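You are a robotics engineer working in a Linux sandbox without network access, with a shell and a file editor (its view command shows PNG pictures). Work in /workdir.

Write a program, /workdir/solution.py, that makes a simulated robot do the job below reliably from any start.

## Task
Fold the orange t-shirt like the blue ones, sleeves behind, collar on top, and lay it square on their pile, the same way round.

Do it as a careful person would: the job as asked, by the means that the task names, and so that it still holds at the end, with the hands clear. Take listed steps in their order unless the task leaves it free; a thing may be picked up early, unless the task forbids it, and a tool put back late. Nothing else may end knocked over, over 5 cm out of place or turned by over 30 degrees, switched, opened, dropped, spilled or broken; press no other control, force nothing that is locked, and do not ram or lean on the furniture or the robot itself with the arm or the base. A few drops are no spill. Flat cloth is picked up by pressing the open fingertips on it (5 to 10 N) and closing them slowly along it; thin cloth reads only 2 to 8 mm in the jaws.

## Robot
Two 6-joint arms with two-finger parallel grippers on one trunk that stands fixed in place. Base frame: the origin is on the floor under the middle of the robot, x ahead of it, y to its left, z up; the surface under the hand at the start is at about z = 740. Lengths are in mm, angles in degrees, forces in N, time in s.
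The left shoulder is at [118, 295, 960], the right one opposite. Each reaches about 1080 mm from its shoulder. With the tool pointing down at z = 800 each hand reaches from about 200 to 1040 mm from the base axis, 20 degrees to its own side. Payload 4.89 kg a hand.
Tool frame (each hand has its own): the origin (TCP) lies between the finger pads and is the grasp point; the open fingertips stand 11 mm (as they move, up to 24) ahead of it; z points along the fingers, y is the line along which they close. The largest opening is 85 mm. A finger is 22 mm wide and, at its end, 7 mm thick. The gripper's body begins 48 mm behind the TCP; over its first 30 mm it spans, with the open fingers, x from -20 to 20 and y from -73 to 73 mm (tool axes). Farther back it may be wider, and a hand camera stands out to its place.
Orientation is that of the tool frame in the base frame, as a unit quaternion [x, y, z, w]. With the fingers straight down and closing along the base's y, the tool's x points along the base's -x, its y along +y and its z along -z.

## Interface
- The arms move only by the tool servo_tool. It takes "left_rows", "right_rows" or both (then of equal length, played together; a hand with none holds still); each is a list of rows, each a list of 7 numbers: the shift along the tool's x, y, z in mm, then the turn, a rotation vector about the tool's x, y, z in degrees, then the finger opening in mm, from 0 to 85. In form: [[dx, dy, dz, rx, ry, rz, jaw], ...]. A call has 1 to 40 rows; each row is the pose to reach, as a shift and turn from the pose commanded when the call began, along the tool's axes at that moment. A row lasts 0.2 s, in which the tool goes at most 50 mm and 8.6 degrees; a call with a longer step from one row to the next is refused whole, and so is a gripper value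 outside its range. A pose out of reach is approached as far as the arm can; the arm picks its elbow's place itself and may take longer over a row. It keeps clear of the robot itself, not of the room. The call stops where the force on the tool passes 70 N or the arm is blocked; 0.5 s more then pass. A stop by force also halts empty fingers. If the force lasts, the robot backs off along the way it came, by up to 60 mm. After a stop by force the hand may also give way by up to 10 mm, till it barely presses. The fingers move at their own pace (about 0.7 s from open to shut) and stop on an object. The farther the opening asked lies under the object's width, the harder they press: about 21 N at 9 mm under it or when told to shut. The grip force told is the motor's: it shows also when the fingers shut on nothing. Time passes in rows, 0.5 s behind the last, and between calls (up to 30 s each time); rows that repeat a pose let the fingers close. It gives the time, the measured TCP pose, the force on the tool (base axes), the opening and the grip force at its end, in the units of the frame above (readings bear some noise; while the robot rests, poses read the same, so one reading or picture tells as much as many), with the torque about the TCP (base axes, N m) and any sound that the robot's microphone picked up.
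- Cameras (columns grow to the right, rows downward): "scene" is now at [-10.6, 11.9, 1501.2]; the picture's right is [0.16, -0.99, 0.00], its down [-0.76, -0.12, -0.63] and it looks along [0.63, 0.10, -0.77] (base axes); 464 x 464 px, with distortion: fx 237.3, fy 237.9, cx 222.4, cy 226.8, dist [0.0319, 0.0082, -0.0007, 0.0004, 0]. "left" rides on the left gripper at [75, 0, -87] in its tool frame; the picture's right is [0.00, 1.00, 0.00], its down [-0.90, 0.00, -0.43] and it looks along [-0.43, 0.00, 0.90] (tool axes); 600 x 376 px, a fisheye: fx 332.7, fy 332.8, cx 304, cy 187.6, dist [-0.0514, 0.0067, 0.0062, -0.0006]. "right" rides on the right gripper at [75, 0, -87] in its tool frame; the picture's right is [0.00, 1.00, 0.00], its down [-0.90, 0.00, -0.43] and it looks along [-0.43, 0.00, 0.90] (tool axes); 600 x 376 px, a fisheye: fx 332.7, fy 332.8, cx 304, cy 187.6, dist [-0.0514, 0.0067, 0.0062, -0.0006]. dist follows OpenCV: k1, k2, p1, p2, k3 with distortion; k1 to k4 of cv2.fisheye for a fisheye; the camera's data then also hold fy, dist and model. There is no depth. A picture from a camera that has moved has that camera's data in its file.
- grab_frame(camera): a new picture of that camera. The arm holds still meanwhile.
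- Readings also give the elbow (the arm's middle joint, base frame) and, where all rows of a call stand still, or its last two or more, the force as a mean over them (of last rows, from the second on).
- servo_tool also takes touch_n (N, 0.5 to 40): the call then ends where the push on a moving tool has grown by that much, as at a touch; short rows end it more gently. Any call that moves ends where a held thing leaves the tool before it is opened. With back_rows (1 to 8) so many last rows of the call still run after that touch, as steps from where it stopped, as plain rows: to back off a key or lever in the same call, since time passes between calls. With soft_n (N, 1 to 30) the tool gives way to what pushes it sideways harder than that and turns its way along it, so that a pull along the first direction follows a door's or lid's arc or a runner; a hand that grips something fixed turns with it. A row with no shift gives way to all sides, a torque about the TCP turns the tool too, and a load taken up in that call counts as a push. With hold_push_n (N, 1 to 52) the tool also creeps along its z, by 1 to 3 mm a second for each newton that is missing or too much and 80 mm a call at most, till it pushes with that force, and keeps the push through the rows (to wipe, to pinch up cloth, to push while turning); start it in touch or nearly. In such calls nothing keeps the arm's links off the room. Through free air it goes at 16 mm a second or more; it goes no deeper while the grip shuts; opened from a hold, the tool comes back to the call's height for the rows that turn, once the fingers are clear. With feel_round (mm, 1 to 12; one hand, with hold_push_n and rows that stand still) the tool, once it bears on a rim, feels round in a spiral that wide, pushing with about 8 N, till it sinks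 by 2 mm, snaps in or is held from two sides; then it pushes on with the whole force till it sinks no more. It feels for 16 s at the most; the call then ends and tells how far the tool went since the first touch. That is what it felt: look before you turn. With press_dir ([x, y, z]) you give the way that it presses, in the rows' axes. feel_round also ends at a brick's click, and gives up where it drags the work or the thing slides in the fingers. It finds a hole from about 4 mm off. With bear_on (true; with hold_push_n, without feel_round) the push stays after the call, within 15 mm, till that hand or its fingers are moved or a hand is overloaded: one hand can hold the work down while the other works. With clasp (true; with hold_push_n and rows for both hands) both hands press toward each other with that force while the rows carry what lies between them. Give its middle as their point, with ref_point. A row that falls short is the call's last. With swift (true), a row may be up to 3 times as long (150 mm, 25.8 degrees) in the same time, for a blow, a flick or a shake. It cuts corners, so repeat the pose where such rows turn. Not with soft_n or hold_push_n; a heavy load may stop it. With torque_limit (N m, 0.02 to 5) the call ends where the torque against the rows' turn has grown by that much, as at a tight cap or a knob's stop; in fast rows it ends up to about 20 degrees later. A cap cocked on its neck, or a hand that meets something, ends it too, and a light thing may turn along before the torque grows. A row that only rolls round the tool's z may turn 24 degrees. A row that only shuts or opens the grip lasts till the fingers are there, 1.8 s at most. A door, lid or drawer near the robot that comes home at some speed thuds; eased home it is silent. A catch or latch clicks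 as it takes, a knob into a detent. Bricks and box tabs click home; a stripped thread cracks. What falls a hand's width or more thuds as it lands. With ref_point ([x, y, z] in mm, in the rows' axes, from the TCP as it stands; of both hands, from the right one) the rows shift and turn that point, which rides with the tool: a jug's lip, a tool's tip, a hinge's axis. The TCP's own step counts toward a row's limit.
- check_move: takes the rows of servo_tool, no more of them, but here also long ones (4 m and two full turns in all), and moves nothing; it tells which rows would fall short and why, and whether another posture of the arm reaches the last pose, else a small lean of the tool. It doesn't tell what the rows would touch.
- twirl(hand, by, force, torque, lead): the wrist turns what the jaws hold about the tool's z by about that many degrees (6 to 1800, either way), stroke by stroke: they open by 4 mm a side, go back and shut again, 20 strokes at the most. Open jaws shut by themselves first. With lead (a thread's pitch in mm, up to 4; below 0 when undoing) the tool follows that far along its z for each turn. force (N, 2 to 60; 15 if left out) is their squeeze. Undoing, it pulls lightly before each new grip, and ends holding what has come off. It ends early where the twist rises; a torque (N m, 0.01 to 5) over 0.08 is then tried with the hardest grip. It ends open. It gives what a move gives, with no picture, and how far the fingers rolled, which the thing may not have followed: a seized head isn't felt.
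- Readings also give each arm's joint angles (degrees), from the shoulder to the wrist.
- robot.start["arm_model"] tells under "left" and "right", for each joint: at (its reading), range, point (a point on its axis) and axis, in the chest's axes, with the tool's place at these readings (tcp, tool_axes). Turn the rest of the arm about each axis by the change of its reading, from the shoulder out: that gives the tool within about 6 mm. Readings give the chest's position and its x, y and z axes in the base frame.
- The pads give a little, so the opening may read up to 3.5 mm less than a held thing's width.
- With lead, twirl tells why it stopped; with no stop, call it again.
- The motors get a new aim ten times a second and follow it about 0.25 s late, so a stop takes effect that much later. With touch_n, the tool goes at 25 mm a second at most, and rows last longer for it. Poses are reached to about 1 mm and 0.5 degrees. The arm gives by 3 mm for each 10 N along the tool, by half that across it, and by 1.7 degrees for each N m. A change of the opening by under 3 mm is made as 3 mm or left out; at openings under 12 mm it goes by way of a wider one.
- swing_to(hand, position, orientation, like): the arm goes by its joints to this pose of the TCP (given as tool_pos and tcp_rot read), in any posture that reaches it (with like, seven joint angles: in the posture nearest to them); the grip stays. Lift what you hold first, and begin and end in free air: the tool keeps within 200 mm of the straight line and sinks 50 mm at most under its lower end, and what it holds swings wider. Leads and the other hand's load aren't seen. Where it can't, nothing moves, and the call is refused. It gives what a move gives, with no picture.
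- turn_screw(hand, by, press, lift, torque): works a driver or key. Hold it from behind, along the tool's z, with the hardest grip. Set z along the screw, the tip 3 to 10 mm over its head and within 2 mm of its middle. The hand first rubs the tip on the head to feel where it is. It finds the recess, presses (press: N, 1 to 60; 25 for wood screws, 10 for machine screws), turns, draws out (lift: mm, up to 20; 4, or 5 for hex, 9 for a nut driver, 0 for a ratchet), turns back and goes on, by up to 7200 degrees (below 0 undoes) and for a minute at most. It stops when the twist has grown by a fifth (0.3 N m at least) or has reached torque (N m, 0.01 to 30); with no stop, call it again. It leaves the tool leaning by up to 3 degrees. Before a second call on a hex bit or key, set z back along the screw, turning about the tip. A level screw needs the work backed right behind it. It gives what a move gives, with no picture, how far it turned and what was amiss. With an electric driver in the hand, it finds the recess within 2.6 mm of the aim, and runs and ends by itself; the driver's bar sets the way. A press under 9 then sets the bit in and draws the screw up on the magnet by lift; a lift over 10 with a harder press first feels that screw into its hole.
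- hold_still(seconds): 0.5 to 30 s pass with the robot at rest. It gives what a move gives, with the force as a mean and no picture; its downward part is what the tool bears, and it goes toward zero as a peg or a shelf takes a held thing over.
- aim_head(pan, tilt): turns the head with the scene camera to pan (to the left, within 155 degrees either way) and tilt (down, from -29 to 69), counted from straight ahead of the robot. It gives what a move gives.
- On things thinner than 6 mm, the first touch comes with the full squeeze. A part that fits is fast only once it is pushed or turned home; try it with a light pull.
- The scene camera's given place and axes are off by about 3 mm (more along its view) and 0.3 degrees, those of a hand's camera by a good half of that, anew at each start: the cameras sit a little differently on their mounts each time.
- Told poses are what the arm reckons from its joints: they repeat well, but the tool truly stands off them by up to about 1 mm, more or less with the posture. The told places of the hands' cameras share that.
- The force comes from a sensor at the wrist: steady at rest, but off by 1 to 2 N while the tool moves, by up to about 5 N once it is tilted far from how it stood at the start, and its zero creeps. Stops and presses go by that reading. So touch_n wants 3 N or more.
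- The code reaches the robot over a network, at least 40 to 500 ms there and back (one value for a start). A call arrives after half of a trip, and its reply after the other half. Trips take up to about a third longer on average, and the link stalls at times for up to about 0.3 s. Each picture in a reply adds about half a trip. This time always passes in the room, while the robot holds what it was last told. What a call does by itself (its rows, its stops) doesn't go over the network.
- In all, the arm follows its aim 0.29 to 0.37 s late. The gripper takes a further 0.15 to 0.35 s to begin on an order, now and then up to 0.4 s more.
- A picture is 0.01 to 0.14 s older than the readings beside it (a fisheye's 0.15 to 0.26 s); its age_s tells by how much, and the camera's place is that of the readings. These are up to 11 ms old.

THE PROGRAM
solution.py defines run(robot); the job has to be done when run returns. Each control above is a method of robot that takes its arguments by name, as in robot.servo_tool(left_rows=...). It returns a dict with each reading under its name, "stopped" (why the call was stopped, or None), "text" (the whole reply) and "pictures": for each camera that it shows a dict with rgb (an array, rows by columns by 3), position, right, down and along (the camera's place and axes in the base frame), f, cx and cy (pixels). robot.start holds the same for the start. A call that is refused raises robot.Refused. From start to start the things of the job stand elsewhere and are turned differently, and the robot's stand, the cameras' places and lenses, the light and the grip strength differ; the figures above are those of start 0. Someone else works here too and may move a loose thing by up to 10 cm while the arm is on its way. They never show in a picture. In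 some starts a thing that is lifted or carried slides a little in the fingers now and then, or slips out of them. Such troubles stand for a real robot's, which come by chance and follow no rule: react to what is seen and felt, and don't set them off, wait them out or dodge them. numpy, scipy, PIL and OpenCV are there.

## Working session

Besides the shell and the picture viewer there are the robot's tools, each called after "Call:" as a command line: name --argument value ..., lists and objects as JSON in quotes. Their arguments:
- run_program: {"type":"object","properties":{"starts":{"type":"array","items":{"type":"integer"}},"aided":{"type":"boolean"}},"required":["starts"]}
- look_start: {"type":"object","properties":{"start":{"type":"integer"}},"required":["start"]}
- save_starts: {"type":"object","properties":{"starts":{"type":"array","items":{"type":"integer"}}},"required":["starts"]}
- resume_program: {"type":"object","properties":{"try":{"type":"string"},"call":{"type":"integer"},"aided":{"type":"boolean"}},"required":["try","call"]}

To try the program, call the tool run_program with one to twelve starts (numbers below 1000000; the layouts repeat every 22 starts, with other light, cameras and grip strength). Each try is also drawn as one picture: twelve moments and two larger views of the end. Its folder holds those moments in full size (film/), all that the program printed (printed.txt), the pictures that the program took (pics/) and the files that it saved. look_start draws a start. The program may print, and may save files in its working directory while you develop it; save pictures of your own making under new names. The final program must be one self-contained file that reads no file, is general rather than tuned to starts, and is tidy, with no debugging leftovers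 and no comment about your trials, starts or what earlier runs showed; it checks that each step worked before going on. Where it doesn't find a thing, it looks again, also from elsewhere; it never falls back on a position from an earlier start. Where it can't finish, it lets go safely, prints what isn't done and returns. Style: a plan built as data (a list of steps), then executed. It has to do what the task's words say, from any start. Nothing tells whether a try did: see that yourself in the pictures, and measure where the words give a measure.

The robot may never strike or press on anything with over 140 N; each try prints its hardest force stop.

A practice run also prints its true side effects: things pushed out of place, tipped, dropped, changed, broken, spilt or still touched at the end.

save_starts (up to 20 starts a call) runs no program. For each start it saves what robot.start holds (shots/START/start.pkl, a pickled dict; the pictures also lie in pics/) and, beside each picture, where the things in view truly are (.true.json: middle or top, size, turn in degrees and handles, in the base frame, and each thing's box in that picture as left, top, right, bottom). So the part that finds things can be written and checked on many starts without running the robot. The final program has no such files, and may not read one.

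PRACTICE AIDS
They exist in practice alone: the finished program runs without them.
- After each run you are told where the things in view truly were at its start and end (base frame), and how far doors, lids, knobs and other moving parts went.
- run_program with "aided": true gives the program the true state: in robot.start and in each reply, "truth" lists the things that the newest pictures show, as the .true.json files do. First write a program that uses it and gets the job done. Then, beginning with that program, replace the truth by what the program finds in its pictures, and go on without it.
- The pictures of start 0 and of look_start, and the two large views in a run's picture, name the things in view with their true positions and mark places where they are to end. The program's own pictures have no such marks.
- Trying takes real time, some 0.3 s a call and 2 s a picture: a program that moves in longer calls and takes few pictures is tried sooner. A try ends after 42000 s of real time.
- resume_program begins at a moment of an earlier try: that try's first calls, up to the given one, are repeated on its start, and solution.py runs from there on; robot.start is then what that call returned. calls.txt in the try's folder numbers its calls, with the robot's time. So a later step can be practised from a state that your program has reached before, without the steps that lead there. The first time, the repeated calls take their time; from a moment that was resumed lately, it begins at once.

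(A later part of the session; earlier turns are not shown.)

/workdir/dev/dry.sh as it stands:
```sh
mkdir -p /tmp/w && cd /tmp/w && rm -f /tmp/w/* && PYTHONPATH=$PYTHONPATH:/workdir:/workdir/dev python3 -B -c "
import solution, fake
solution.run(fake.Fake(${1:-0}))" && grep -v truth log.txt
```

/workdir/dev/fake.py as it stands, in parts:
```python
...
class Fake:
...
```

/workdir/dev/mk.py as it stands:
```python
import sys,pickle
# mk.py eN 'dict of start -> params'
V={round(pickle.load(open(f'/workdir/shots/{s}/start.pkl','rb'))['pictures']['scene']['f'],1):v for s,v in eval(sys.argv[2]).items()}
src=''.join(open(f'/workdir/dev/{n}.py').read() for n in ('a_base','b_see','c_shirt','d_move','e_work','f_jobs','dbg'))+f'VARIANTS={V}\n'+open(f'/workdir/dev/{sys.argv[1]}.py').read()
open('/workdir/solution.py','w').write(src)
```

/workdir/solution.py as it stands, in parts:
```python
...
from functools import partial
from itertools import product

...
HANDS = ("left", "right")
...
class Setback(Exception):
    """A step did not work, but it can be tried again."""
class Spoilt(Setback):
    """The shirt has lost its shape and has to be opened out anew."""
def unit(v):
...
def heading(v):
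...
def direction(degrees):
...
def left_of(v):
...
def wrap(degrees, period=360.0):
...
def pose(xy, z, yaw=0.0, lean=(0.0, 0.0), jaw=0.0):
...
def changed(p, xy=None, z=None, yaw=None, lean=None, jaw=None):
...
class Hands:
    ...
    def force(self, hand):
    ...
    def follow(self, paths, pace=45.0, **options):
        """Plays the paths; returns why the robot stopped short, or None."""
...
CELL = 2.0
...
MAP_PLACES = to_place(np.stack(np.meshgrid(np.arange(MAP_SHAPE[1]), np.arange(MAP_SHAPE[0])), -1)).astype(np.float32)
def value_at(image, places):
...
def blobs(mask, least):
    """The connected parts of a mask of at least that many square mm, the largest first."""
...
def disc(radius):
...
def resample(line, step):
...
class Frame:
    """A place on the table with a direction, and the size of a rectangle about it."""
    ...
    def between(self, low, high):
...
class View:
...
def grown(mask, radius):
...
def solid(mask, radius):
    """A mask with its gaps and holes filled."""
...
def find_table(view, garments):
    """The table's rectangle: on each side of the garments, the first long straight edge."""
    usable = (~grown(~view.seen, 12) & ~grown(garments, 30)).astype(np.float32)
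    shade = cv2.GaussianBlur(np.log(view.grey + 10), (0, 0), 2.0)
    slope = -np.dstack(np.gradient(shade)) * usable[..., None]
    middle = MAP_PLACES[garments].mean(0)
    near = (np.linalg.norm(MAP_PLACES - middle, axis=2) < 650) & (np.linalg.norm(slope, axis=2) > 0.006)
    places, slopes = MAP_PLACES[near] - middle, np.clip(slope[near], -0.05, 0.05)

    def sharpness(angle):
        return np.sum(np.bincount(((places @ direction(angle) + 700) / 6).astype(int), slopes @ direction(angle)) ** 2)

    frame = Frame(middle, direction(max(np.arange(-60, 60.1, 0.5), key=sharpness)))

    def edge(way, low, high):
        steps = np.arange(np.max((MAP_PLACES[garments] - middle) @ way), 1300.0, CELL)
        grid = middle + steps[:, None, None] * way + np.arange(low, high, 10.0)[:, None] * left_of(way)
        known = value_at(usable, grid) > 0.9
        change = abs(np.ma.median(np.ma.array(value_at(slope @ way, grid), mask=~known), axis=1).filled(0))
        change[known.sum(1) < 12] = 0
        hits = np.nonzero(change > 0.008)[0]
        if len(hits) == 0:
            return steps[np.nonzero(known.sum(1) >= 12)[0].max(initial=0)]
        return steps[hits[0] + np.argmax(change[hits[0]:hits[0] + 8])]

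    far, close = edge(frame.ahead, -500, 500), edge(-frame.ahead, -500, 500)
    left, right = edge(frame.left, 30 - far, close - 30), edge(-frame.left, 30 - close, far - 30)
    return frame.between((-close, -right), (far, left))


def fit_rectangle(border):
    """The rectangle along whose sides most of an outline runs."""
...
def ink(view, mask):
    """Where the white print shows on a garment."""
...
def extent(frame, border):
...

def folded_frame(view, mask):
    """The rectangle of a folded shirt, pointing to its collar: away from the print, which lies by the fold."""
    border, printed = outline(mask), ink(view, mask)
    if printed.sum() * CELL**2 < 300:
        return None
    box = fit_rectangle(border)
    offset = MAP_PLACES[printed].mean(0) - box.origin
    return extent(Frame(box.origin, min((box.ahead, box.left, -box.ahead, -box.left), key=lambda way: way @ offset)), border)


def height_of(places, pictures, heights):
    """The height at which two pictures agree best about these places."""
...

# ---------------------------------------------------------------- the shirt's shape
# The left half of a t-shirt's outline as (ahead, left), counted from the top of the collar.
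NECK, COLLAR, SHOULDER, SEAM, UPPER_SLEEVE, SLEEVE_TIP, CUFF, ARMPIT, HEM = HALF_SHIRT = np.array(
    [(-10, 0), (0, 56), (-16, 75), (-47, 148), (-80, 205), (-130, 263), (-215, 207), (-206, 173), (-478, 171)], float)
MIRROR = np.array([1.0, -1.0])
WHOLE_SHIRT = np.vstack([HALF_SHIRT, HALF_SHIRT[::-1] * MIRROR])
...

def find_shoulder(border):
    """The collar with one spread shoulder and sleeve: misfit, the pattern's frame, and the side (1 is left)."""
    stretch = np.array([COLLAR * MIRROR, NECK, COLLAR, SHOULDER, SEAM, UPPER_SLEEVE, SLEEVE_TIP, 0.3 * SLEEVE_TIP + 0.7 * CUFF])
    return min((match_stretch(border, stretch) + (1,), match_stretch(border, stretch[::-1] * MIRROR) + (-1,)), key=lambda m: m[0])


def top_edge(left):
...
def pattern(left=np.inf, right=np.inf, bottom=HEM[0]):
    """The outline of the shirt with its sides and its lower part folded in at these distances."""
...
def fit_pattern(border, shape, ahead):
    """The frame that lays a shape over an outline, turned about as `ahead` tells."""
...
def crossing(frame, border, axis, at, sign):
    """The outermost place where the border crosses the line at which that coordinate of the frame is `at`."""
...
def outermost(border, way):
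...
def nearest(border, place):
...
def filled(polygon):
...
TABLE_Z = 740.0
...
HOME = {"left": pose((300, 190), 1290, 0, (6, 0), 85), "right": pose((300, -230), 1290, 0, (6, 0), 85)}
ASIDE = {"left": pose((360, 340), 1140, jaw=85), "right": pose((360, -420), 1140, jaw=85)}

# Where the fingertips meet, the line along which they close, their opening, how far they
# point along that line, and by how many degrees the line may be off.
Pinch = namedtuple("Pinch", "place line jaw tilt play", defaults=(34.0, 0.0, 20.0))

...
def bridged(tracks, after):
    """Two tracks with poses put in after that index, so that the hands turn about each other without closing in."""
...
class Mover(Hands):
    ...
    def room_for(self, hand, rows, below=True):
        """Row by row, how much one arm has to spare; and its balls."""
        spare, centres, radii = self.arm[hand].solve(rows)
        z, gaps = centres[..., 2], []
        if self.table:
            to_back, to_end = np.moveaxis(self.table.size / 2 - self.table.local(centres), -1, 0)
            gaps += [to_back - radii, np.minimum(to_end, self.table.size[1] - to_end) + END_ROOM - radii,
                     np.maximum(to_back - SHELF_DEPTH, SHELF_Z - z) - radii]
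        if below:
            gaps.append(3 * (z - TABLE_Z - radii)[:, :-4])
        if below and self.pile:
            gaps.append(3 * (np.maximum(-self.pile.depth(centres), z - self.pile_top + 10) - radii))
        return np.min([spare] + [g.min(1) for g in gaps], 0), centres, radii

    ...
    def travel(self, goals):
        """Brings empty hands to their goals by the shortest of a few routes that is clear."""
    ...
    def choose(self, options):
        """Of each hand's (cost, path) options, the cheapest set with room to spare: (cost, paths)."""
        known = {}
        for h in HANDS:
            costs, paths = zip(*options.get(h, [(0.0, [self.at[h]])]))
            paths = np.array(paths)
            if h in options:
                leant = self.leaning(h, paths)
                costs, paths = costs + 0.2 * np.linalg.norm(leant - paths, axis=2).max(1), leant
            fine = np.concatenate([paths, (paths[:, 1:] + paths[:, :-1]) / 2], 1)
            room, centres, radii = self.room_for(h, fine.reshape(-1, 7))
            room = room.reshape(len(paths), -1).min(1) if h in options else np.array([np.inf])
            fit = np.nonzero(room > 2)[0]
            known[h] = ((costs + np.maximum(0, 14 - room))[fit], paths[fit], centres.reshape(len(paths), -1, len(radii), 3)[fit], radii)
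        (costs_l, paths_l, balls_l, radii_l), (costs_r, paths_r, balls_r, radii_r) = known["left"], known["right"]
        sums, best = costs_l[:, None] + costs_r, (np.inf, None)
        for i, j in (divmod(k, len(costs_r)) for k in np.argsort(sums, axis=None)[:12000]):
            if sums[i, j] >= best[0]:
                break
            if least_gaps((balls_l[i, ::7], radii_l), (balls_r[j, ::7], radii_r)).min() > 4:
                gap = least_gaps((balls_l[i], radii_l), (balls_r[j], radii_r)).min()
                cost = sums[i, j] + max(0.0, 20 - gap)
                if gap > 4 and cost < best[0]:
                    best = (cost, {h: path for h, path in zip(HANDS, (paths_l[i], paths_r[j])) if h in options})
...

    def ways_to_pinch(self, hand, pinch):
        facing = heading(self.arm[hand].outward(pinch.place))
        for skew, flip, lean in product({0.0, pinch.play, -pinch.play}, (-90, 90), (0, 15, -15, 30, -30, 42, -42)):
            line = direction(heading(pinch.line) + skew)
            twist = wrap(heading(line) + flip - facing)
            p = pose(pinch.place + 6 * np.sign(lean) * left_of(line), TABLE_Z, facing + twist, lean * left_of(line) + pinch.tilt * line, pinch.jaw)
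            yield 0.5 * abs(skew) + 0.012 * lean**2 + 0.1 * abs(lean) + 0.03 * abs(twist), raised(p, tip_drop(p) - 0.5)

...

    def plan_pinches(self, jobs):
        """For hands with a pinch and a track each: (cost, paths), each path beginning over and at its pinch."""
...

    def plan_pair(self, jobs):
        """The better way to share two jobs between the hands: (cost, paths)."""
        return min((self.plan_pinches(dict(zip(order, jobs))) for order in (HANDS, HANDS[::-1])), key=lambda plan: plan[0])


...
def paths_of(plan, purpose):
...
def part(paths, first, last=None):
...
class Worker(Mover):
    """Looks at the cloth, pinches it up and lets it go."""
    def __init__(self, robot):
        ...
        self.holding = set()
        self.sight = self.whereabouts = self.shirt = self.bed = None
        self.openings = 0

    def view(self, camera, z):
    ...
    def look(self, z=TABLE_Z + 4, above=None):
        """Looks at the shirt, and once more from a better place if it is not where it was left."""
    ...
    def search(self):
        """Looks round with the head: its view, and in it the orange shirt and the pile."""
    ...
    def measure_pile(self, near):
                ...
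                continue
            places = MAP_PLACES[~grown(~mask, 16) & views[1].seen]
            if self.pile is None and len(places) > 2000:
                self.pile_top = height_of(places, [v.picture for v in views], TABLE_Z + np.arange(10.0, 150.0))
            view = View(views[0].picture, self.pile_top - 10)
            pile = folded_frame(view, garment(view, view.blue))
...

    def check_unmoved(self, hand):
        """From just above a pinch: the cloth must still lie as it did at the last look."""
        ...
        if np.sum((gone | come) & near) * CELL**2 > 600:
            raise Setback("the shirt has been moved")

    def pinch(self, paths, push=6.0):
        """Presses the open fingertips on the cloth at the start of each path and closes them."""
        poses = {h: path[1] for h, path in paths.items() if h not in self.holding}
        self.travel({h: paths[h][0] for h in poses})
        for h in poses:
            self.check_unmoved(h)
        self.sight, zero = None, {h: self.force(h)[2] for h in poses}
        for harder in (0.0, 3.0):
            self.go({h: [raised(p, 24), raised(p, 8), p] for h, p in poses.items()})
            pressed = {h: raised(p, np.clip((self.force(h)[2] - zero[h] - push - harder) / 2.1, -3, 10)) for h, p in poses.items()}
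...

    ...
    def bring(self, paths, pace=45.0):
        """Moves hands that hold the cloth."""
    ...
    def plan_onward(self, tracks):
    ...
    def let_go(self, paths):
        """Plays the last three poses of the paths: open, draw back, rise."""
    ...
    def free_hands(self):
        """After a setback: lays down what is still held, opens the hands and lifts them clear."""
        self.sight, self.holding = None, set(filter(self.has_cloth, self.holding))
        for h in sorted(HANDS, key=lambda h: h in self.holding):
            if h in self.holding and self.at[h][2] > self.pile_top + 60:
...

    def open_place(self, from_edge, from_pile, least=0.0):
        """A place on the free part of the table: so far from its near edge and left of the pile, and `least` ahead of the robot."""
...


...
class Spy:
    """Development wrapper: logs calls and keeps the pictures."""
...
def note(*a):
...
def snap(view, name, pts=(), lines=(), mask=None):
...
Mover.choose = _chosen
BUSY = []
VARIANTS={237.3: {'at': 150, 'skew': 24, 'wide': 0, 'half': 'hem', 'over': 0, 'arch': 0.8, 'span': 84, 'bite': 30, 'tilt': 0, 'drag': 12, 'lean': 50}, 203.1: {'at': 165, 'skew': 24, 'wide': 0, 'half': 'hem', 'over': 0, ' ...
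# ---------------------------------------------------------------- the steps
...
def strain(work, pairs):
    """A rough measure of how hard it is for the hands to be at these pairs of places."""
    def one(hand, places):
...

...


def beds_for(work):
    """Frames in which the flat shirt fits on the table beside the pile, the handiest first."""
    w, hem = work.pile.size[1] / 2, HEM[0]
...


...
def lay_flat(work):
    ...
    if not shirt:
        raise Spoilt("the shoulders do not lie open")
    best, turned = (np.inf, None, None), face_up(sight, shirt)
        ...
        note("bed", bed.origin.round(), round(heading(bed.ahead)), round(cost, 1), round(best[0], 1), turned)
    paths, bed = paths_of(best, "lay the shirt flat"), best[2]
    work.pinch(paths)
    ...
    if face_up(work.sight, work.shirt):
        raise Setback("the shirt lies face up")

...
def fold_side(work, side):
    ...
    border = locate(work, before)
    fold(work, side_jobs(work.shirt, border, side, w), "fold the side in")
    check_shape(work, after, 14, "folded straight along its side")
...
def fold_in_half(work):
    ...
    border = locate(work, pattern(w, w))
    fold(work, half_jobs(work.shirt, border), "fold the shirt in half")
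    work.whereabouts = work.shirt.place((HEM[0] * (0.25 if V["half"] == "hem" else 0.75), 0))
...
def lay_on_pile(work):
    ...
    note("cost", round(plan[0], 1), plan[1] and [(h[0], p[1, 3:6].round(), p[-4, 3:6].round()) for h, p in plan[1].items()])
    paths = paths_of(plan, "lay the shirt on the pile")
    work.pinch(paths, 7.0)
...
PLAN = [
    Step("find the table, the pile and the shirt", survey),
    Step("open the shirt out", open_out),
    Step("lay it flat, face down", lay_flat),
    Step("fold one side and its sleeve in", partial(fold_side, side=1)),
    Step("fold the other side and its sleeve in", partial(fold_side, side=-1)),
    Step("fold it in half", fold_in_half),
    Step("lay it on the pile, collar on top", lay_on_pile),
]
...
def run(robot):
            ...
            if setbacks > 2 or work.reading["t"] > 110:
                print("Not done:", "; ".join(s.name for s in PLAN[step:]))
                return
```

```bash
cd /workdir && mkdir -p old && cp dev/{a_base,b_see,c_shirt,d_move,e_work,f_jobs,g_plan}.py old/ && python3 - <<'E'
import re
def sub(f,a,b):
    s=open(f'dev/{f}.py').read(); assert s.count(a)==1,(f,a,s.count(a)); open(f'dev/{f}.py','w').write(s.replace(a,b))
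sub('b_see','change > 0.008','change > max(0.01, 0.2 * change.max())')
sub('b_see','the first long straight edge."""','the first long edge that is sharper than a shadow\'s."""')
sub('b_see','''def folded_frame(view, mask):''','''def box_of(border, ahead):
    """The rectangle of an outline, pointing the most nearly along `ahead`."""
    box = fit_rectangle(border)
    return extent(Frame(box.origin, max((box.ahead, box.left, -box.ahead, -box.left), key=lambda way: way @ ahead)), border)


def folded_frame(view, mask):''')
sub('b_see','''    box = fit_rectangle(border)
    offset = MAP_PLACES[printed].mean(0) - box.origin
    return extent(Frame(box.origin, min((box.ahead, box.left, -box.ahead, -box.left), key=lambda way: way @ offset)), border)
''','''    return box_of(border, border.mean(0) - MAP_PLACES[printed].mean(0))


def follow_pile(pile, views):
    """The pile's rectangle, moved onto as much of its outline as the views show past the hanging shirt."""
    blues = [solid(v.blue, 14) for v in views]
    bare = np.any([v.seen & ~blue & ~grown(v.warmth > 0.2, 10) for v, blue in zip(views, blues)], 0)
    patches = blobs(np.any(blues, 0) & ~bare & (pile.depth(MAP_PLACES) > -170), 3000)
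    rim = MAP_PLACES[np.any(patches, 0) & grown(bare, 2)] if patches else []
    if len(rim) < 100:
        return pile

    def frame(v):
        return Frame(pile.origin + v[:2], direction(heading(pile.ahead) + v[2] / 2), pile.size)

    fits = [optimize.least_squares(lambda v: np.r_[frame(v).depth(rim), 0.2 * v], (x, y, 0.0), loss="soft_l1", f_scale=3.0)
            for x, y in product((0.0, 70.0, -70.0), repeat=2)]
    return frame(min(fits, key=lambda fit: fit.cost).x)
''')
sub('d_move','"right": pose((360, -420), 1140, jaw=85)','"right": pose((320, -580), 1140, jaw=85)')
sub('d_move','''# Where the fingertips meet, the line along which they close, their opening, how far they
# point along that line, and by how many degrees the line may be off.
Pinch = namedtuple("Pinch", "place line jaw tilt play", defaults=(34.0, 0.0, 20.0))''','''# Where the fingertips meet, the line along which they close, their opening,
# by how many degrees the line may be off, and the height of what the cloth lies on.
Pinch = namedtuple("Pinch", "place line jaw plays z", defaults=((20,), TABLE_Z))''')
sub('d_move','''the cheapest set with room to spare: (cost, paths)."""''','''the cheapest set with room to spare: (cost, paths). An idle hand waits aside."""''')
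sub('d_move','[(0.0, [self.at[h]])]','[(0.0, [ASIDE[h]])]')
sub('d_move','''product({0.0, pinch.play, -pinch.play}, (-90, 90), (0, 15, -15, 30, -30, 42, -42)):''','''product(np.r_[0, pinch.plays, np.negative(pinch.plays)], (-90, 90), (0, 15, -15, 30, -30, 42, -42)):''')
sub('d_move','TABLE_Z, facing + twist, lean * left_of(line) + pinch.tilt * line, pinch.jaw','pinch.z, facing + twist, lean * left_of(line), pinch.jaw')
sub('d_move','''            gaps.append(3 * (np.maximum(-self.pile.depth(centres), z - self.pile_top + 10) - radii))''','''            gaps.append(3 * (np.maximum(-self.pile.depth(centres), z - self.pile_top + 6) - radii))''')
sub('d_move','"""The better way to share two jobs between the hands: (cost, paths)."""','"""The better way to share one or two jobs between the hands: (cost, paths)."""')
sub('d_move','def plan_pair','def plan')
sub('e_work','''        self.sight = self.whereabouts = self.shirt = self.bed = None
        self.openings = 0
''','''        self.sight = self.whereabouts = self.shirt = None
        self.tried, self.near_side, self.turned_over = [], 1, False
''')
sub('e_work','''            places = MAP_PLACES[~grown(~mask, 16) & views[1].seen]
            if self.pile is None and len(places) > 2000:
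                self.pile_top = height_of(places, [v.picture for v in views], TABLE_Z + np.arange(10.0, 150.0))
''','''            if self.pile is None:
                self.pile_top = self.height_under(views[0], mask)
''')
sub('e_work','''    def check_unmoved(''','''    def height_under(self, view, mask):
        """The height of a patch in the right hand's view, from a second view beside it."""
        here = self.at["right"]
        self.travel({"left": ASIDE["left"], "right": changed(here, xy=here[:2] - 110 * self.arm["right"].outward(here))})
        second = self.view("right", self.pile_top)
        return height_of(MAP_PLACES[~grown(~mask, 16) & second.seen], (view.picture, second.picture), TABLE_Z + np.arange(10.0, 150.0))

    def check_unmoved(''')
sub('e_work','''        self.travel({h: paths[h][0] for h in poses})
''','''        self.travel({h: paths[h][0] if h in paths else ASIDE[h] for h in HANDS if h not in self.holding})
''')
sub('e_work','''    def pinch(self, paths, push=6.0):
        """Presses the open fingertips on the cloth at the start of each path and closes them."""''','''    def pinch(self, paths, push=6.0, heaped=False):
        """Presses the open fingertips on the cloth at the start of each path and closes them; a heap is felt for."""''')
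sub('e_work','''        for harder in (0.0, 3.0):
''','''        if heaped:
            self.follow({h: [p] for h, p in poses.items()}, 10.0, touch_n=push)
            poses = {h: self.at[h] for h in poses}
        for harder in (0.0, 3.0):
''')
E
cat > dev/f_jobs.py <<'E'
# ---------------------------------------------------------------- pinches and tracks
# A job is a pinch and the track of poses along which the pinched cloth is then taken.

LAY_DRAG = 50.0
STICKING_OUT = 15.0


def edge_pinch(point, inward, bite, jaw, plays=(20,), z=TABLE_Z):
    """A pinch across an edge, with the inner finger `bite` mm in from it."""
    return Pinch(point + (bite - jaw / 2) * inward, inward, jaw, plays, z)


def corner_pinch(point, inward, bite=11.0, jaw=32.0):
    return Pinch(point + bite * inward, left_of(inward), jaw, (35,))


def corners_of(sight, radius, bonus=0.0):
    """The corners of the cloth as (place, way inward), the sharpest first."""
    fullness = value_at(cv2.filter2D(sight.mask.astype(np.float32), -1, disc(radius) / disc(radius).sum()), sight.border) - bonus
    places, found = MAP_PLACES[sight.mask], []
    for point in sight.border[np.argsort(fullness)]:
        if len(found) < 6 and all(np.linalg.norm(point - other) > 50 for other, _ in found):
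            found.append((point, unit(places[np.linalg.norm(places - point, axis=1) < 45].mean(0) - point)))
    return found


def lay_track(end, way, depth, drag, turn, floor, leans=(0.0, 0.0), clear=50.0):
    """Lays down cloth that hangs `depth` deep: it touches with its lower end and is drawn out along `way`."""
    def at(hanging, behind, jaw=0.0):
        return pose(end - (min(hanging, depth) + behind) * way, floor + hanging, turn, -way * np.interp(depth - hanging, (0, depth), leans), jaw)

    return [at(depth + clear, drag), at(depth, drag), at(depth / 2, 0.5 * drag), at(30, 0.15 * drag), at(0, 0, 34.0)]


def fold_track(pinch, on_line, way, land, arch, lean, turn=0.0):
    """Takes an edge over a fold line, in an arch that is too low to lift the rest."""
    to_line = (on_line - pinch.place) @ way
    flap = max(to_line - pinch.jaw / 2, 20.0)
    shift = (to_line + np.sqrt(max(flap**2 - land**2, 0)) + 3) * way
    track = [pose(pinch.place + shift * (1 - np.cos(np.pi * s)) / 2, TABLE_Z + land * s**0.5 + max(arch * flap, 22) * np.sin(np.pi * s), turn, -lean * s * way)
             for s in np.linspace(0, 1, 9)[1:]]
    return track[:-1] + [changed(track[-1], jaw=21)]


def shoulder_jobs(shirt, border, bed, face_up):
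    """Takes the shirt by its shoulders and lays it face down in the frame `bed`."""
    pinches, tracks, flip = [], [], -1 if face_up else 1
    turn = wrap(heading(bed.ahead) - heading(flip * shirt.ahead))
    for side in (1, -1):
        hold = top_edge(side * V["at"])
        pinch = edge_pinch(nearest(border, shirt.place(hold)), unit(-shirt.ahead - 0.45 * side * shirt.left), 24.0, 34.0)
        end = bed.place((hold + (-18, 4 * side)) * (1, flip))
        pinches.append(pinch)
        tracks.append([pose(pinch.place, TABLE_Z + 60)]
                      + lay_track(end, bed.ahead, hold[0] - HEM[0] - 5, LAY_DRAG, turn + side * (24 - flip * (24 + V["skew"])), TABLE_Z + 10, (0, V["trail"])))
    return list(zip(pinches, bridged(tracks, 0)))


def side_jobs(shirt, border, side, half_width, bed=None):
    """Folds in what lies beyond one side's fold line, by the hem and the sleeve; first it may pull the shirt into another bed."""
    outward, local = side * shirt.left, shirt.local(border) * (1, side)
    lower = local[:, 0] < 0.6 * HEM[0]
    corner = shirt.local(outermost(border[lower], outward - shirt.ahead))
    points = crossing(shirt, border, 0, corner[0] + 13, side), outermost(border[~lower], outward + 0.1 * shirt.ahead)
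    goal, jobs = bed or shirt, []
    turn = wrap(heading(goal.ahead) - heading(shirt.ahead))
    for point, bite, inset in zip(points, (18.0, 24.0), V["inset"]):
        beyond = side * shirt.local(point)[1] - half_width
        if beyond > STICKING_OUT or bed:
            pinch = edge_pinch(point, -outward, np.clip(beyond, 14, bite), 30.0, (20, 50))
            pulled = pinch._replace(place=goal.place(shirt.local(pinch.place)))
            pull = [pose(pinch.place, TABLE_Z + 14), pose(pulled.place - 10 * side * goal.left, TABLE_Z + 14, turn)] if bed else []
            jobs.append((pinch, pull + fold_track(pulled, goal.place((0, side * (half_width - inset))), -side * goal.left, 14.0, 0.8, V["flean"], turn)))
    return jobs


def half_jobs(shirt, border, half_width):
    """Folds the hem up to the collar."""
    middle = np.mean([crossing(shirt, border, 1, side * COLLAR[1], end) for side in (1, -1) for end in (1, -1)], 0)
    pinches = [edge_pinch(crossing(shirt, border, 1, side * (half_width - V["inset"][0] - V["hin"]), -1), shirt.ahead, 24.0, 36.0) for side in (1, -1)]
    return [(pinch, fold_track(pinch, middle, shirt.ahead, 24.0, V["arch"], 25.0)) for pinch in pinches]


def pile_tracks(packet, pile, pile_top, spots, turn):
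    """Lays the packet, which hangs by these spots of its fold, on the pile from the collar's end."""
    return [lay_track(pile.place((16 - packet.size[0] / 2, spot + np.sign(spot) * V["taut"])), -pile.ahead, packet.size[0] - 28, V["drag"], turn, pile_top + 17, V["lean"], 30.0)
            for spot in spots]


def pile_jobs(packet, border, z, face_up, pile, pile_top, spots):
    """Takes the packet by its fold and lays it face up on the pile."""
    flip, depth = 1 if face_up else -1, packet.size[0] - 20
    turn = wrap(heading(pile.ahead) - heading(flip * packet.ahead))
    pinches = [edge_pinch(crossing(packet, border, 1, flip * spot, -1), packet.ahead, V["bite"], V["bite"] + 14, (10,), z) for spot in spots]
    tracks = [[pose(pinch.place + share * depth * packet.ahead, height) for share, height in ((0.05, z + 50), (0.45, z + 0.9 * depth), (0.7, pile_top + depth + 30))] + track
              for pinch, track in zip(pinches, pile_tracks(packet, pile, pile_top, spots, turn))]
    return list(zip(pinches, bridged(tracks, 2) if len(spots) == 2 else tracks))


E
cat > dev/g_plan.py <<'E'
# ---------------------------------------------------------------- opening the shirt out

def survey(work):
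    view, shirt, pile = work.search()
    work.table = find_table(view, shirt | pile)
    work.whereabouts, work.pile_top = MAP_PLACES[shirt].mean(0), TABLE_Z + 40
    work.measure_pile(MAP_PLACES[pile].mean(0))
    note("table", work.table.origin.round(), work.table.size.round(), "pile", work.pile.origin.round(), round(heading(work.pile.ahead), 1), work.pile.size.round(), work.pile_top)


def misses(border, places):
    return cKDTree(border).query(places)[0]


def free_shoulders(work):
    """The shirt's frame if its collar and both shoulders lie open on the table, else None."""
    sight = work.sight or work.look()
    misfit, matched, _ = find_shoulder(sight.border)
    guesses = [(fit_pattern(sight.border, pattern(), work.shirt.ahead), 18)] if work.shirt else []
    for shirt, slack in guesses + [(matched, 40)] * int(misfit < 6.5):
        stray = np.sum(sight.mask & ~grown(filled(shirt.place(WHOLE_SHIRT)), 40)) / sight.mask.sum()
        marks = shirt.place([SEAM, COLLAR, COLLAR * MIRROR, SEAM * MIRROR])
        note("shoulder", round(misfit, 1), round(stray, 3), misses(sight.border, marks).round())
        if stray < 0.08 and misses(sight.border, marks).max() < slack and work.pile.depth(marks).max() < -40:
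            return shirt
    return None


def fetch(work):
    """Takes the shirt by its middle off the pile, or from wherever it lies awkwardly, to the free part of the table."""
    places, depth = MAP_PLACES[work.sight.mask], CELL * ndimage.distance_transform_edt(work.sight.mask)[work.sight.mask]
    place = places[np.argmax(np.minimum(depth, abs(work.pile.depth(places))))]
    z, goal = work.surface_under(place), work.open_place(230, 300, 520)
    track = [pose(place, z + 150), pose((place + goal) / 2, z + 500), pose(goal, z + 500), pose(goal + 100 * work.table.left, TABLE_Z + 110, jaw=60)]
    paths = paths_of(work.plan([(Pinch(place, work.table.left, 44.0, (30, 60, 90), z), track)]), "the shirt")
    work.pinch(paths, heaped=True)
    work.bring(part(paths, 2, -3), [30, 60, 60, 60])
    work.let_go(paths)
    work.whereabouts, work.tried = goal, []


def draw_out(work, corners):
    """Lifts the shirt by a corner and draws it over the table, so that the opposite corner trails behind; gives the pinch."""
    track = [pose(work.open_place(170, s, 480), TABLE_Z + z) for s, z in ((130, 400), (60, 630), (100, 560), (380, 300), (700, 80))]
    for corner in corners:
        pinch = corner_pinch(*corner, 15.0, 40.0)
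        paths = work.plan_pinches({"left": (pinch, [pose(pinch.place, TABLE_Z + 70)] + track)})[1]
        if paths:
            work.pinch(paths)
            work.bring(part(paths, 2, 5), [35, 70, 70])
            work.whereabouts = work.open_place(170, 300, 480)
            work.bring(part(paths, 5))
            return pinch._replace(place=work.at["left"][:2], line=direction(heading(pinch.line) + work.at["left"][3] - paths["left"][1][3]))
    return None


def trailing_corners(work):
    sight = work.look()
    away = np.linalg.norm(sight.border - work.at["left"][:2], axis=1)
    return corners_of(sight, 24, away / 1500 - np.maximum(away.max() - 60 - away, 0) / 100)[:3]


def spread(work, pinches):
    """Stretches the shirt between two corners and lays it down; tells whether they were within reach."""
    along, ahead = work.table.left, work.table.ahead
    start, end = work.open_place(20, 310, 380), work.open_place(380, 310, 750)
    hang, lay = [(start, 390, 0)], [(start, 345, 0), (end - 45 * ahead, 40, 0), (end, 12, 40)]
    lines = {h: heading(pinch.line) for h, pinch in zip(HANDS, pinches)}

    def tracks(gap, stations):
        return {h: [pose(place + side * gap / 2 * along, TABLE_Z + z, wrap(heading(side * ahead) - 25 * side - lines[h]), jaw=jaw)
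                    for place, z, jaw in stations] for h, side in zip(HANDS, (1, -1))}

    gap, middle = min(np.linalg.norm(pinches[0].place - pinches[1].place), 440), (pinches[0].place + pinches[1].place) / 2
    lifted = bridged([[pose(pinch.place + 8 * unit(middle - pinch.place), TABLE_Z + 80)] + track
                      for pinch, track in zip(pinches, tracks(gap, hang + lay).values())], 0)
    paths = work.plan_pinches({h: (None if h in work.holding else pinch, track) for h, pinch, track in zip(HANDS, pinches, lifted)})[1]
    if not paths:
        return False
    work.pinch(paths)
    work.bring(part(paths, 2, 6), [35, 70, 70, 70])
    for _ in range(10):
        lines = {h: lines[h] + work.at[h][3] - paths[h][1][3] for h in HANDS}
        pull = (work.force("right") - work.force("left"))[:2] @ along / 2
        if pull > 1.5:
            break
        gap += 35 if pull < 0.7 else 20
        paths = work.plan_onward(tracks(gap, hang))
        work.bring(part(paths, 2))
    note("gap", round(gap), round(pull, 1))
    paths = work.plan_onward(tracks(gap - min(4 * pull, 30), lay))
    work.bring(part(paths, 2, -3), [45, 55, 30])
    work.tried = [work.at[h][:2] for h in HANDS]
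    work.let_go(paths)
    work.whereabouts = end - 150 * ahead
    return True


def open_out(work):
    """Spreads the shirt between two far corners; held by a sleeve and the hem, it lays its collar open."""
    if not work.spoilt and free_shoulders(work):
        return
    sight, work.shirt, work.turned_over, work.spoilt = work.sight or work.look(), None, False, False
    corners = [c for c in corners_of(sight, 40) if work.pile.depth(c[0]) < -40 and work.table.depth(c[0]) > 10]

    def fresh(corner):
        return all(np.linalg.norm(corner[0] - place) > 100 for place in work.tried)

    def span(pair):
        return np.linalg.norm(pair[0][0] - pair[1][0])

    for pair in sorted(combinations(sorted(corners, key=lambda c: -c[0] @ work.table.left), 2), key=span, reverse=True):
        if span(pair) > 430 and any(map(fresh, pair)) and spread(work, [corner_pinch(*c, 13.0) for c in pair]):
            return
    held = draw_out(work, filter(fresh, corners))
    if held is None:
        fetch(work)
    elif not any(spread(work, (held, corner_pinch(*c))) for c in trailing_corners(work)):
        raise Setback("the trailing corner is out of reach")


def check_open(work):
    snap((work.sight or work.look()).views[0], "open", [], [work.sight.border], work.sight.mask)
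    if not free_shoulders(work):
        raise Setback("the collar does not lie open yet")


# ---------------------------------------------------------------- laying it flat and folding it

def strain(work, pairs):
    """A rough measure of how hard it is for the hands to be at these pairs of places."""
    def one(hand, places):
        away = np.linalg.norm(places - work.arm[hand].base[:2], axis=1)
        return (np.maximum(away - 780, 0) / 140) ** 3 + (np.maximum(400 - away, 0) / 120) ** 3 + np.maximum(away - 1070, 0)

    return min(np.sum(one(a, pairs[:, 0]) + one(b, pairs[:, 1])) for a, b in (HANDS, HANDS[::-1]))


def near_side(work, bed):
    return 1 if bed.left @ work.table.ahead < 0 else -1


def pulled_near(work, bed):
    """The bed with its near fold line along the table's near edge, or None if it does not lie that way."""
    side = near_side(work, bed)
    if side * bed.ahead @ work.table.left < 0.9:
        return None
    middle = work.table.place((25 + (work.pile.size[1] - work.table.size[0]) / 2, work.table.local(bed.place((HEM[0] / 2, 0)))[1]))
    return Frame(middle - HEM[0] / 2 * side * work.table.left, side * work.table.left)


def beds_for(work):
    """Frames in which the flat shirt fits on the table beside the pile, the handiest first."""
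    hem, hold = HEM[0], top_edge(V["at"])
    laying, halving = ([(p, p * MIRROR) for p in np.array(points)] for points in ([hold, (hem - LAY_DRAG, hold[1])], [(0, 80), (hem, 80)]))
    body = resample(np.vstack([WHOLE_SHIRT[:9], HEM - (LAY_DRAG, 0), HEM * MIRROR - (LAY_DRAG, 0), WHOLE_SHIRT[9:]]), 20.0)
    found = []
    for from_edge, from_pile, angle in product(range(240, 520, 15), range(200, 620, 20), range(0, 360, 10)):
        ahead = direction(heading(work.table.ahead) + angle)
        bed = Frame(work.open_place(from_edge, from_pile) - hem / 2 * ahead, ahead)
        if work.table.depth(bed.place(WHOLE_SHIRT)).min() > 12 and work.pile.depth(bed.place(body)).max() < -15:
            near, pulled = np.array([[SLEEVE_TIP, HEM]]) * (1, near_side(work, bed)), pulled_near(work, bed)
            later = min(more + strain(work, b.place(near * MIRROR)) + strain(work, b.place(halving)) for more, b in ((0, bed), (4, pulled)) if b)
            found.append((0.5 * strain(work, bed.place(laying)) + strain(work, bed.place(near)) + later + 0.3 * (1 - ahead @ work.table.left), bed))
    found.sort(key=lambda f: f[0])
    beds = []
    for _, bed in found:
        if len(beds) < 16 and all(np.linalg.norm(bed.origin - b.origin) > 50 or bed.ahead @ b.ahead < 0.97 for b in beds):
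            beds.append(bed)
    return beds


def plan_carry(work, packet, border, z=TABLE_Z):
    """The way to the pile as (cost, paths): with both hands, or with one where the other does not reach."""
    for more, spots in ((0, (V["span"], -V["span"])), (100, (0,)))[V.get("one", 0):]:
        cost, paths = work.plan(pile_jobs(packet, border, z, work.turned_over, work.pile, work.pile_top, spots))
        if paths:
            break
    return cost + more, paths


def folding_cost(work, bed):
    """What the folds and the way to the pile would cost from that bed, and the nearer bed if it pays to pull the shirt there."""
    w, side, best = work.pile.size[1] / 2, near_side(work, bed), (np.inf, None)
    for pulled in dict.fromkeys((None, pulled_near(work, bed))):
        then, total = pulled or bed, 25.0 if pulled else 0.0
        packet = then.between((HEM[0] / 2, -w), (0, w))
        for plan in (partial(work.plan, side_jobs(then, then.place(pattern()), -side, w)),
                     partial(work.plan, half_jobs(then, then.place(pattern(w, w)), w)),
                     partial(plan_carry, work, packet, resample(packet.corners()[[0, 1, 2, 3, 0]], 2.0)),
                     partial(work.plan, side_jobs(bed, bed.place(pattern()), side, w, pulled))):
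            if total < best[0]:
                total += plan()[0]
        best = min(best, (total, pulled), key=lambda b: b[0])
    return best


def face_up(sight, shirt):
    chest = shirt.between((-250, -90), (-120, 90)).depth(MAP_PLACES) > 0
    return max(np.sum(ink(view, sight.mask) & chest) for view in sight.views) * CELL**2 > 600


def lay_flat(work):
    shirt = free_shoulders(work)
    if not shirt:
        raise Spoilt("the shoulders do not lie open")
    best, turned = (np.inf, None, None), face_up(work.sight, shirt)
    for rank, bed in enumerate(beds_for(work)):
        if best[0] < 55 + 12 * rank:
            break
        cost, paths = work.plan(shoulder_jobs(shirt, work.sight.border, bed, turned))
        if cost < best[0]:
            best = min(best, (cost + folding_cost(work, bed)[0], paths, bed), key=lambda b: b[0])
        note("bed", bed.origin.round(), round(heading(bed.ahead)), round(cost, 1), round(best[0], 1), turned)
    paths, bed = paths_of(best, "lay the shirt flat"), best[2]
    work.pinch(paths)
    work.bring(part(paths, 2, 6), [30, 60, 60, 60])
    work.bring(part(paths, 6, -3), [45, 55, 55, 30])
    work.let_go(paths)
    work.shirt, work.whereabouts, work.near_side, work.tried = bed, bed.place((HEM[0] / 2, 0)), near_side(work, bed), []


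def locate(work, folds):
    """Fits the shape that the shirt should have with so many sides folded in to the shirt as it lies; gives its border."""
    w = work.pile.size[1] / 2
    shape = pattern(*[w if folds > 0 else np.inf, w if folds > 1 else np.inf][::work.near_side])
    border = (work.sight or work.look()).border
    work.shirt = fit_pattern(border, shape, work.shirt.ahead)
    if np.percentile(misses(border, work.shirt.place(resample(shape, 8.0))), 60) > 16:
        raise Spoilt("the shirt has lost its shape")
    return border


def check_flat(work):
    border = locate(work, 0)
    top, body = ([p * m for p in np.array(points) for m in (1, MIRROR)] for points in (
        [COLLAR, top_edge(110)], [(-300, HEM[1]), (-430, HEM[1]), (HEM[0], 120), (HEM[0], 40)]))
    note("flat", misses(border, work.shirt.place(top)).round(), misses(border, work.shirt.place(body)).round())
    snap(work.sight.views[0], "flat", [], [work.shirt.place(pattern())], work.sight.mask)
    if face_up(work.sight, work.shirt):
        raise Setback("the shirt lies face up")
    if misses(border, work.shirt.place(top + body)).max() > 20:
        raise Setback("the shirt does not lie flat")


def fold(work, jobs, purpose):
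    plan = work.plan(jobs)
    note("cost", round(plan[0], 1), plan[1] and [(h[0], p[1, 3:6].round().tolist(), p[-4, 3:6].round().tolist()) for h, p in plan[1].items()])
    paths = paths_of(plan, purpose)
    work.pinch(paths)
    work.bring(part(paths, 2, -3), 40.0)
    work.let_go(paths)


def left_to_fold(work, count, bed=None):
    border = (work.sight or work.look()).border
    return side_jobs(work.shirt, border, work.near_side * (1, -1)[count - 1], work.pile.size[1] / 2, bed)


def fold_side(work, count):
    if not work.sight:
        locate(work, count - (len(left_to_fold(work, count)) == 2))
    bed = folding_cost(work, work.shirt)[1] if count == 1 and len(left_to_fold(work, count)) == 2 else None
    jobs = left_to_fold(work, count, bed)
    if jobs:
        fold(work, jobs, "fold the side in")
    work.shirt = bed or work.shirt
    work.whereabouts = work.shirt.place((HEM[0] / 2, 0))


def check_side(work, count):
    border = locate(work, count)
    note("side", [[round(work.shirt.local(crossing(work.shirt, border, 0, -at, side))[1]) for at in range(60, 470, 65)] for side in (1, -1)])
    snap(work.sight.views[0], "side", [], [work.shirt.place(pattern(*[work.pile.size[1] / 2] * 2))], work.sight.mask)
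    if left_to_fold(work, count):
        raise Setback("something still sticks out at the side")


def fold_in_half(work):
    border = locate(work, 2)
    fold(work, half_jobs(work.shirt, border, work.pile.size[1] / 2), "fold the shirt in half")
    work.whereabouts = work.shirt.place((HEM[0] / 4, 0))


def check_packet(work):
    packet = box_of(work.look(TABLE_Z + 9).border, work.shirt.ahead)
    note("packet", packet.size.round(), round(wrap(heading(packet.ahead) - heading(work.shirt.ahead)), 1))
    snap(work.sight.views[0], "half", [], [packet.corners()], work.sight.mask)
    if abs(packet.size - work.pile.size).max() > 40:
        raise Spoilt("the folded shirt is not the size of the blue ones")


# ---------------------------------------------------------------- onto the pile

def lay_on_pile(work):
    z = work.pile_top if work.turned_over else TABLE_Z
    border = (work.sight or work.look(z + 9)).border
    if not work.turned_over:
        work.measure_pile(work.pile.origin)
    packet = box_of(border, work.shirt.ahead)
    plan = plan_carry(work, packet, border, z)
    note("cost", round(plan[0], 1), plan[1] and [(h[0], p[1, 3:6].round().tolist(), p[-7, 3:6].round().tolist(), p[-4, 3:6].round().tolist()) for h, p in plan[1].items()])
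    paths = paths_of(plan, "lay the shirt on the pile")
    work.pinch(paths)
    work.bring(part(paths, 2, -7), [25] + [60] * (len(next(iter(paths.values()))) - 10))
    for _ in range(3):
        pile = follow_pile(work.pile, [work.view(camera, work.pile_top - 10) for camera in (*paths, "scene")])
        note("follow", work.pile.local(pile.origin).round(), round(heading(pile.ahead) - heading(work.pile.ahead), 1))
        if np.linalg.norm(pile.corners() - work.pile.corners(), axis=1).max() < 18:
            break
        spots = [work.pile.local(path[-4])[1] for path in paths.values()]
        turn, work.pile = wrap(heading(pile.ahead) - heading(work.pile.ahead)), pile
        paths = work.plan_onward(dict(zip(paths, pile_tracks(packet, pile, work.pile_top, spots, turn))))
        work.bring(part(paths, 2, -7))
    work.bring(part(paths, -7, -3), V["pace"])
    work.shirt, work.whereabouts, work.turned_over = work.pile, work.pile.origin, True
    work.let_go(paths)


def check_on_pile(work):
    sight = work.look(work.pile_top + 14, "right")
    packet = folded_frame(sight.views[0], sight.mask)
    snap(sight.views[0], "end", [], [work.pile.corners(), sight.border], sight.mask)
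    if packet is None or packet.ahead @ work.pile.ahead < 0.8 or abs(packet.size - work.pile.size).max() > 60:
        raise Spoilt("the shirt has come unfolded")
    ends = work.pile.local(extent(work.pile, sight.border).corners()) - work.pile.local(work.pile.corners())
    note("END size", (packet.size - work.pile.size).round(), "ends", ends[[0, 2]].round().tolist(), "turn", round(heading(packet.ahead) - heading(work.pile.ahead), 1),
         "out", round(-fit_rectangle(sight.border).depth(sight.border).min()), "fill", round(sight.mask.sum() * 4 / packet.size.prod(), 2))
    if abs(packet.size - work.pile.size).max() > 25 or fit_rectangle(sight.border).depth(sight.border).min() < -STICKING_OUT:
        raise Setback("the shirt has not kept its shape")
    if abs(ends).max() > 22 or packet.ahead @ work.pile.ahead < 0.99:
        raise Setback("the shirt does not lie square on the pile")


# ---------------------------------------------------------------- the plan

Step = namedtuple("Step", "name action check tries")

PLAN = [
    Step("find the table, the pile and the shirt", survey, Worker.look, 3),
    Step("open the shirt out", open_out, check_open, 12),
    Step("lay it flat, face down", lay_flat, check_flat, 4),
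    Step("fold one side and its sleeve in", partial(fold_side, count=1), partial(check_side, count=1), 3),
    Step("fold the other side and its sleeve in", partial(fold_side, count=2), partial(check_side, count=2), 3),
    Step("fold it in half", fold_in_half, check_packet, 3),
    Step("lay it on the pile, collar on top", lay_on_pile, check_on_pile, 3),
]
AFRESH = 1
TIME_LIMIT = 195.0


def run(robot):
    global V
    V = dict(DEFAULT, **VARIANTS.get(round(robot.start["pictures"]["scene"]["f"], 1), {})); note(V); robot = Spy(robot)
    work, index, tries = Worker(robot), 0, 0
    while index < len(PLAN):
        step = PLAN[index]
        try:
            step.action(work)
            step.check(work)
            index, tries = index + 1, 0
        except (Setback, robot.Refused) as setback:
            print(f"Setback ({step.name}): {setback}."); note("SETBACK", setback)
            work.free_hands()
            tries += 1
            if index > AFRESH and (isinstance(setback, Spoilt) or tries == step.tries):
                index, tries, work.spoilt, work.sight = AFRESH, 0, True, None
            if tries == step.tries or work.reading["t"] > TIME_LIMIT - (70 if index == AFRESH else 0):
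                print("Not done:", "; ".join(s.name for s in PLAN[index:]))
                return
E
python3 - <<'E'
def sub(f,a,b):
    s=open(f'/workdir/dev/{f}.py').read(); assert s.count(a)==1,(f,a,s.count(a)); open(f'/workdir/dev/{f}.py','w').write(s.replace(a,b))
sub('a_base','import product','import combinations, product')
sub('e_work','self.turned_over = [], 1, False','self.turned_over, self.spoilt = [], 1, False, False')
sub('e_work','''        self.sight, self.holding = None, set(filter(self.has_cloth, self.holding))
''','''        self.holding = set(filter(self.has_cloth, self.holding))
''')
sub('e_work','''> 600:
            raise Setback("the shirt has been moved")''','''> 600:
            self.sight = None
            raise Setback("the shirt has been moved")''')
sub('e_work','''    def open_place(''','''    def surface_under(self, place):
        return self.pile_top if self.pile.depth(place) > 0 else TABLE_Z

    def open_place(''')
sub('dbg','BUSY = []','''BUSY = []
DEFAULT = dict(at=180, skew=12, trail=0, inset=(10, 4), flean=35, hin=20, arch=0.7, span=72, bite=36, taut=1, drag=5, lean=(10, 35), pace=[30, 40, 40, 20])''')
E
cat > dev/dryall.sh <<'E'
one() { mkdir -p /tmp/w$1 && cd /tmp/w$1 && rm -f * && { PYTHONPATH=$PYTHONPATH:/workdir:/workdir/dev OMP_NUM_THREADS=1 OPENBLAS_NUM_THREADS=1 python3 -B -c "
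import solution, fake
solution.run(fake.Fake($1))" 2>&1 >/dev/null | tail -3; cat log.txt; } | awk -v s=$1 '/cost/{o=o" "int($2)} /Error|SETBACK|File/{o=o" "substr($0,1,90)} / bed /{if($(NF-1)!=b){b=$(NF-1);bed=$0};n++} /t=/{l=$1" "$2" "$3} END{print "== "s":"bed" n="n" |"o" | "l}'; rm -f /tmp/w$1/*.pkl; }
export -f one; printf '%s\n' "$@" | xargs -P2 -I{} bash -c 'one {}'
E
python3 dev/mk.py g_plan "{}"; time bash dev/dry.sh 0 | grep -v "^#" | cut -c1-250
```

```text
   {'at': 180, 'skew': 12, 'trail': 0, 'inset': (10, 4), 'flean': 35, 'hin': 20, 'arch': 0.7, 'span': 72, 'bite': 36, 'taut': 1, 'drag': 5, 'lean': (10, 35), 'pace': [30, 40, 40, 20]}
   table [713. 109.] [ 753. 1452.] pile [ 569. -215.] 25.0 [233. 207.] 781.0
   unmoved 0 0
   unmoved 0 0
   gap 416 2.0
   shoulder 0.7 0.0 [0. 1. 2. 2.]
   shoulder 0.7 0.0 [0. 1. 2. 2.]
   bed [872. 125.] -11 inf inf False
   bed [831. 166.] 0 inf inf False
   bed [917.  84.] -11 inf inf False
   bed [372. 172.] 170 18.0 90.1 False
   unmoved 0 0
   unmoved 0 0
   flat [3. 2. 0. 1.] [1. 2. 1. 1. 1. 0. 0. 0.]
   cost 23.1 [('l', [-30.0, 13.0, -8.0], [-30.0, -6.0, -34.0]), ('r', [-10.0, -0.0, 0.0], [-10.0, 18.0, -20.0])]
   unmoved 0 0
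   unmoved 0 0
   side [[104, 104, 104, 103, 102, 102, 102], [-174, -259, -225, -172, -172, -171, -171]]
   cost 41.3 [('l', [-10.0, 15.0, -3.0], [-10.0, 6.0, 34.0]), ('r', [10.0, 30.0, 5.0], [10.0, 19.0, 50.0])]
   unmoved 0 0
   unmoved 0 0
   side [[106, 105, 104, 103, 102, 102, 100], [-107, -106, -105, -104, -102, -101, -100]]
   cost 5.9 [('l', [-101.0, -0.0, -0.0], [-101.0, 25.0, -5.0]), ('r', [79.0, -0.0, -0.0], [79.0, 25.0, -5.0])]
   unmoved 0 0
   unmoved 0 0
   packet [241. 209.] -0.1
   cost 5.5 [('l', [-101.0, -0.0, -0.0], [-65.0, 15.0, -9.0], [-65.0, 38.0, 1.0]), ('r', [79.0, -0.0, -0.0], [115.0, 9.0, 4.0], [115.0, 32.0, 15.0])]
   unmoved 0 0
   unmoved 0 0
   follow [-1.  0.] 0.1
   END size [8. 4.] ends [[6.0, 2.0], [-2.0, -2.0]] turn 0.2 out 5 fill 0.97
real	0m22.377s
user	0m22.275s
sys	0m0.654s
```

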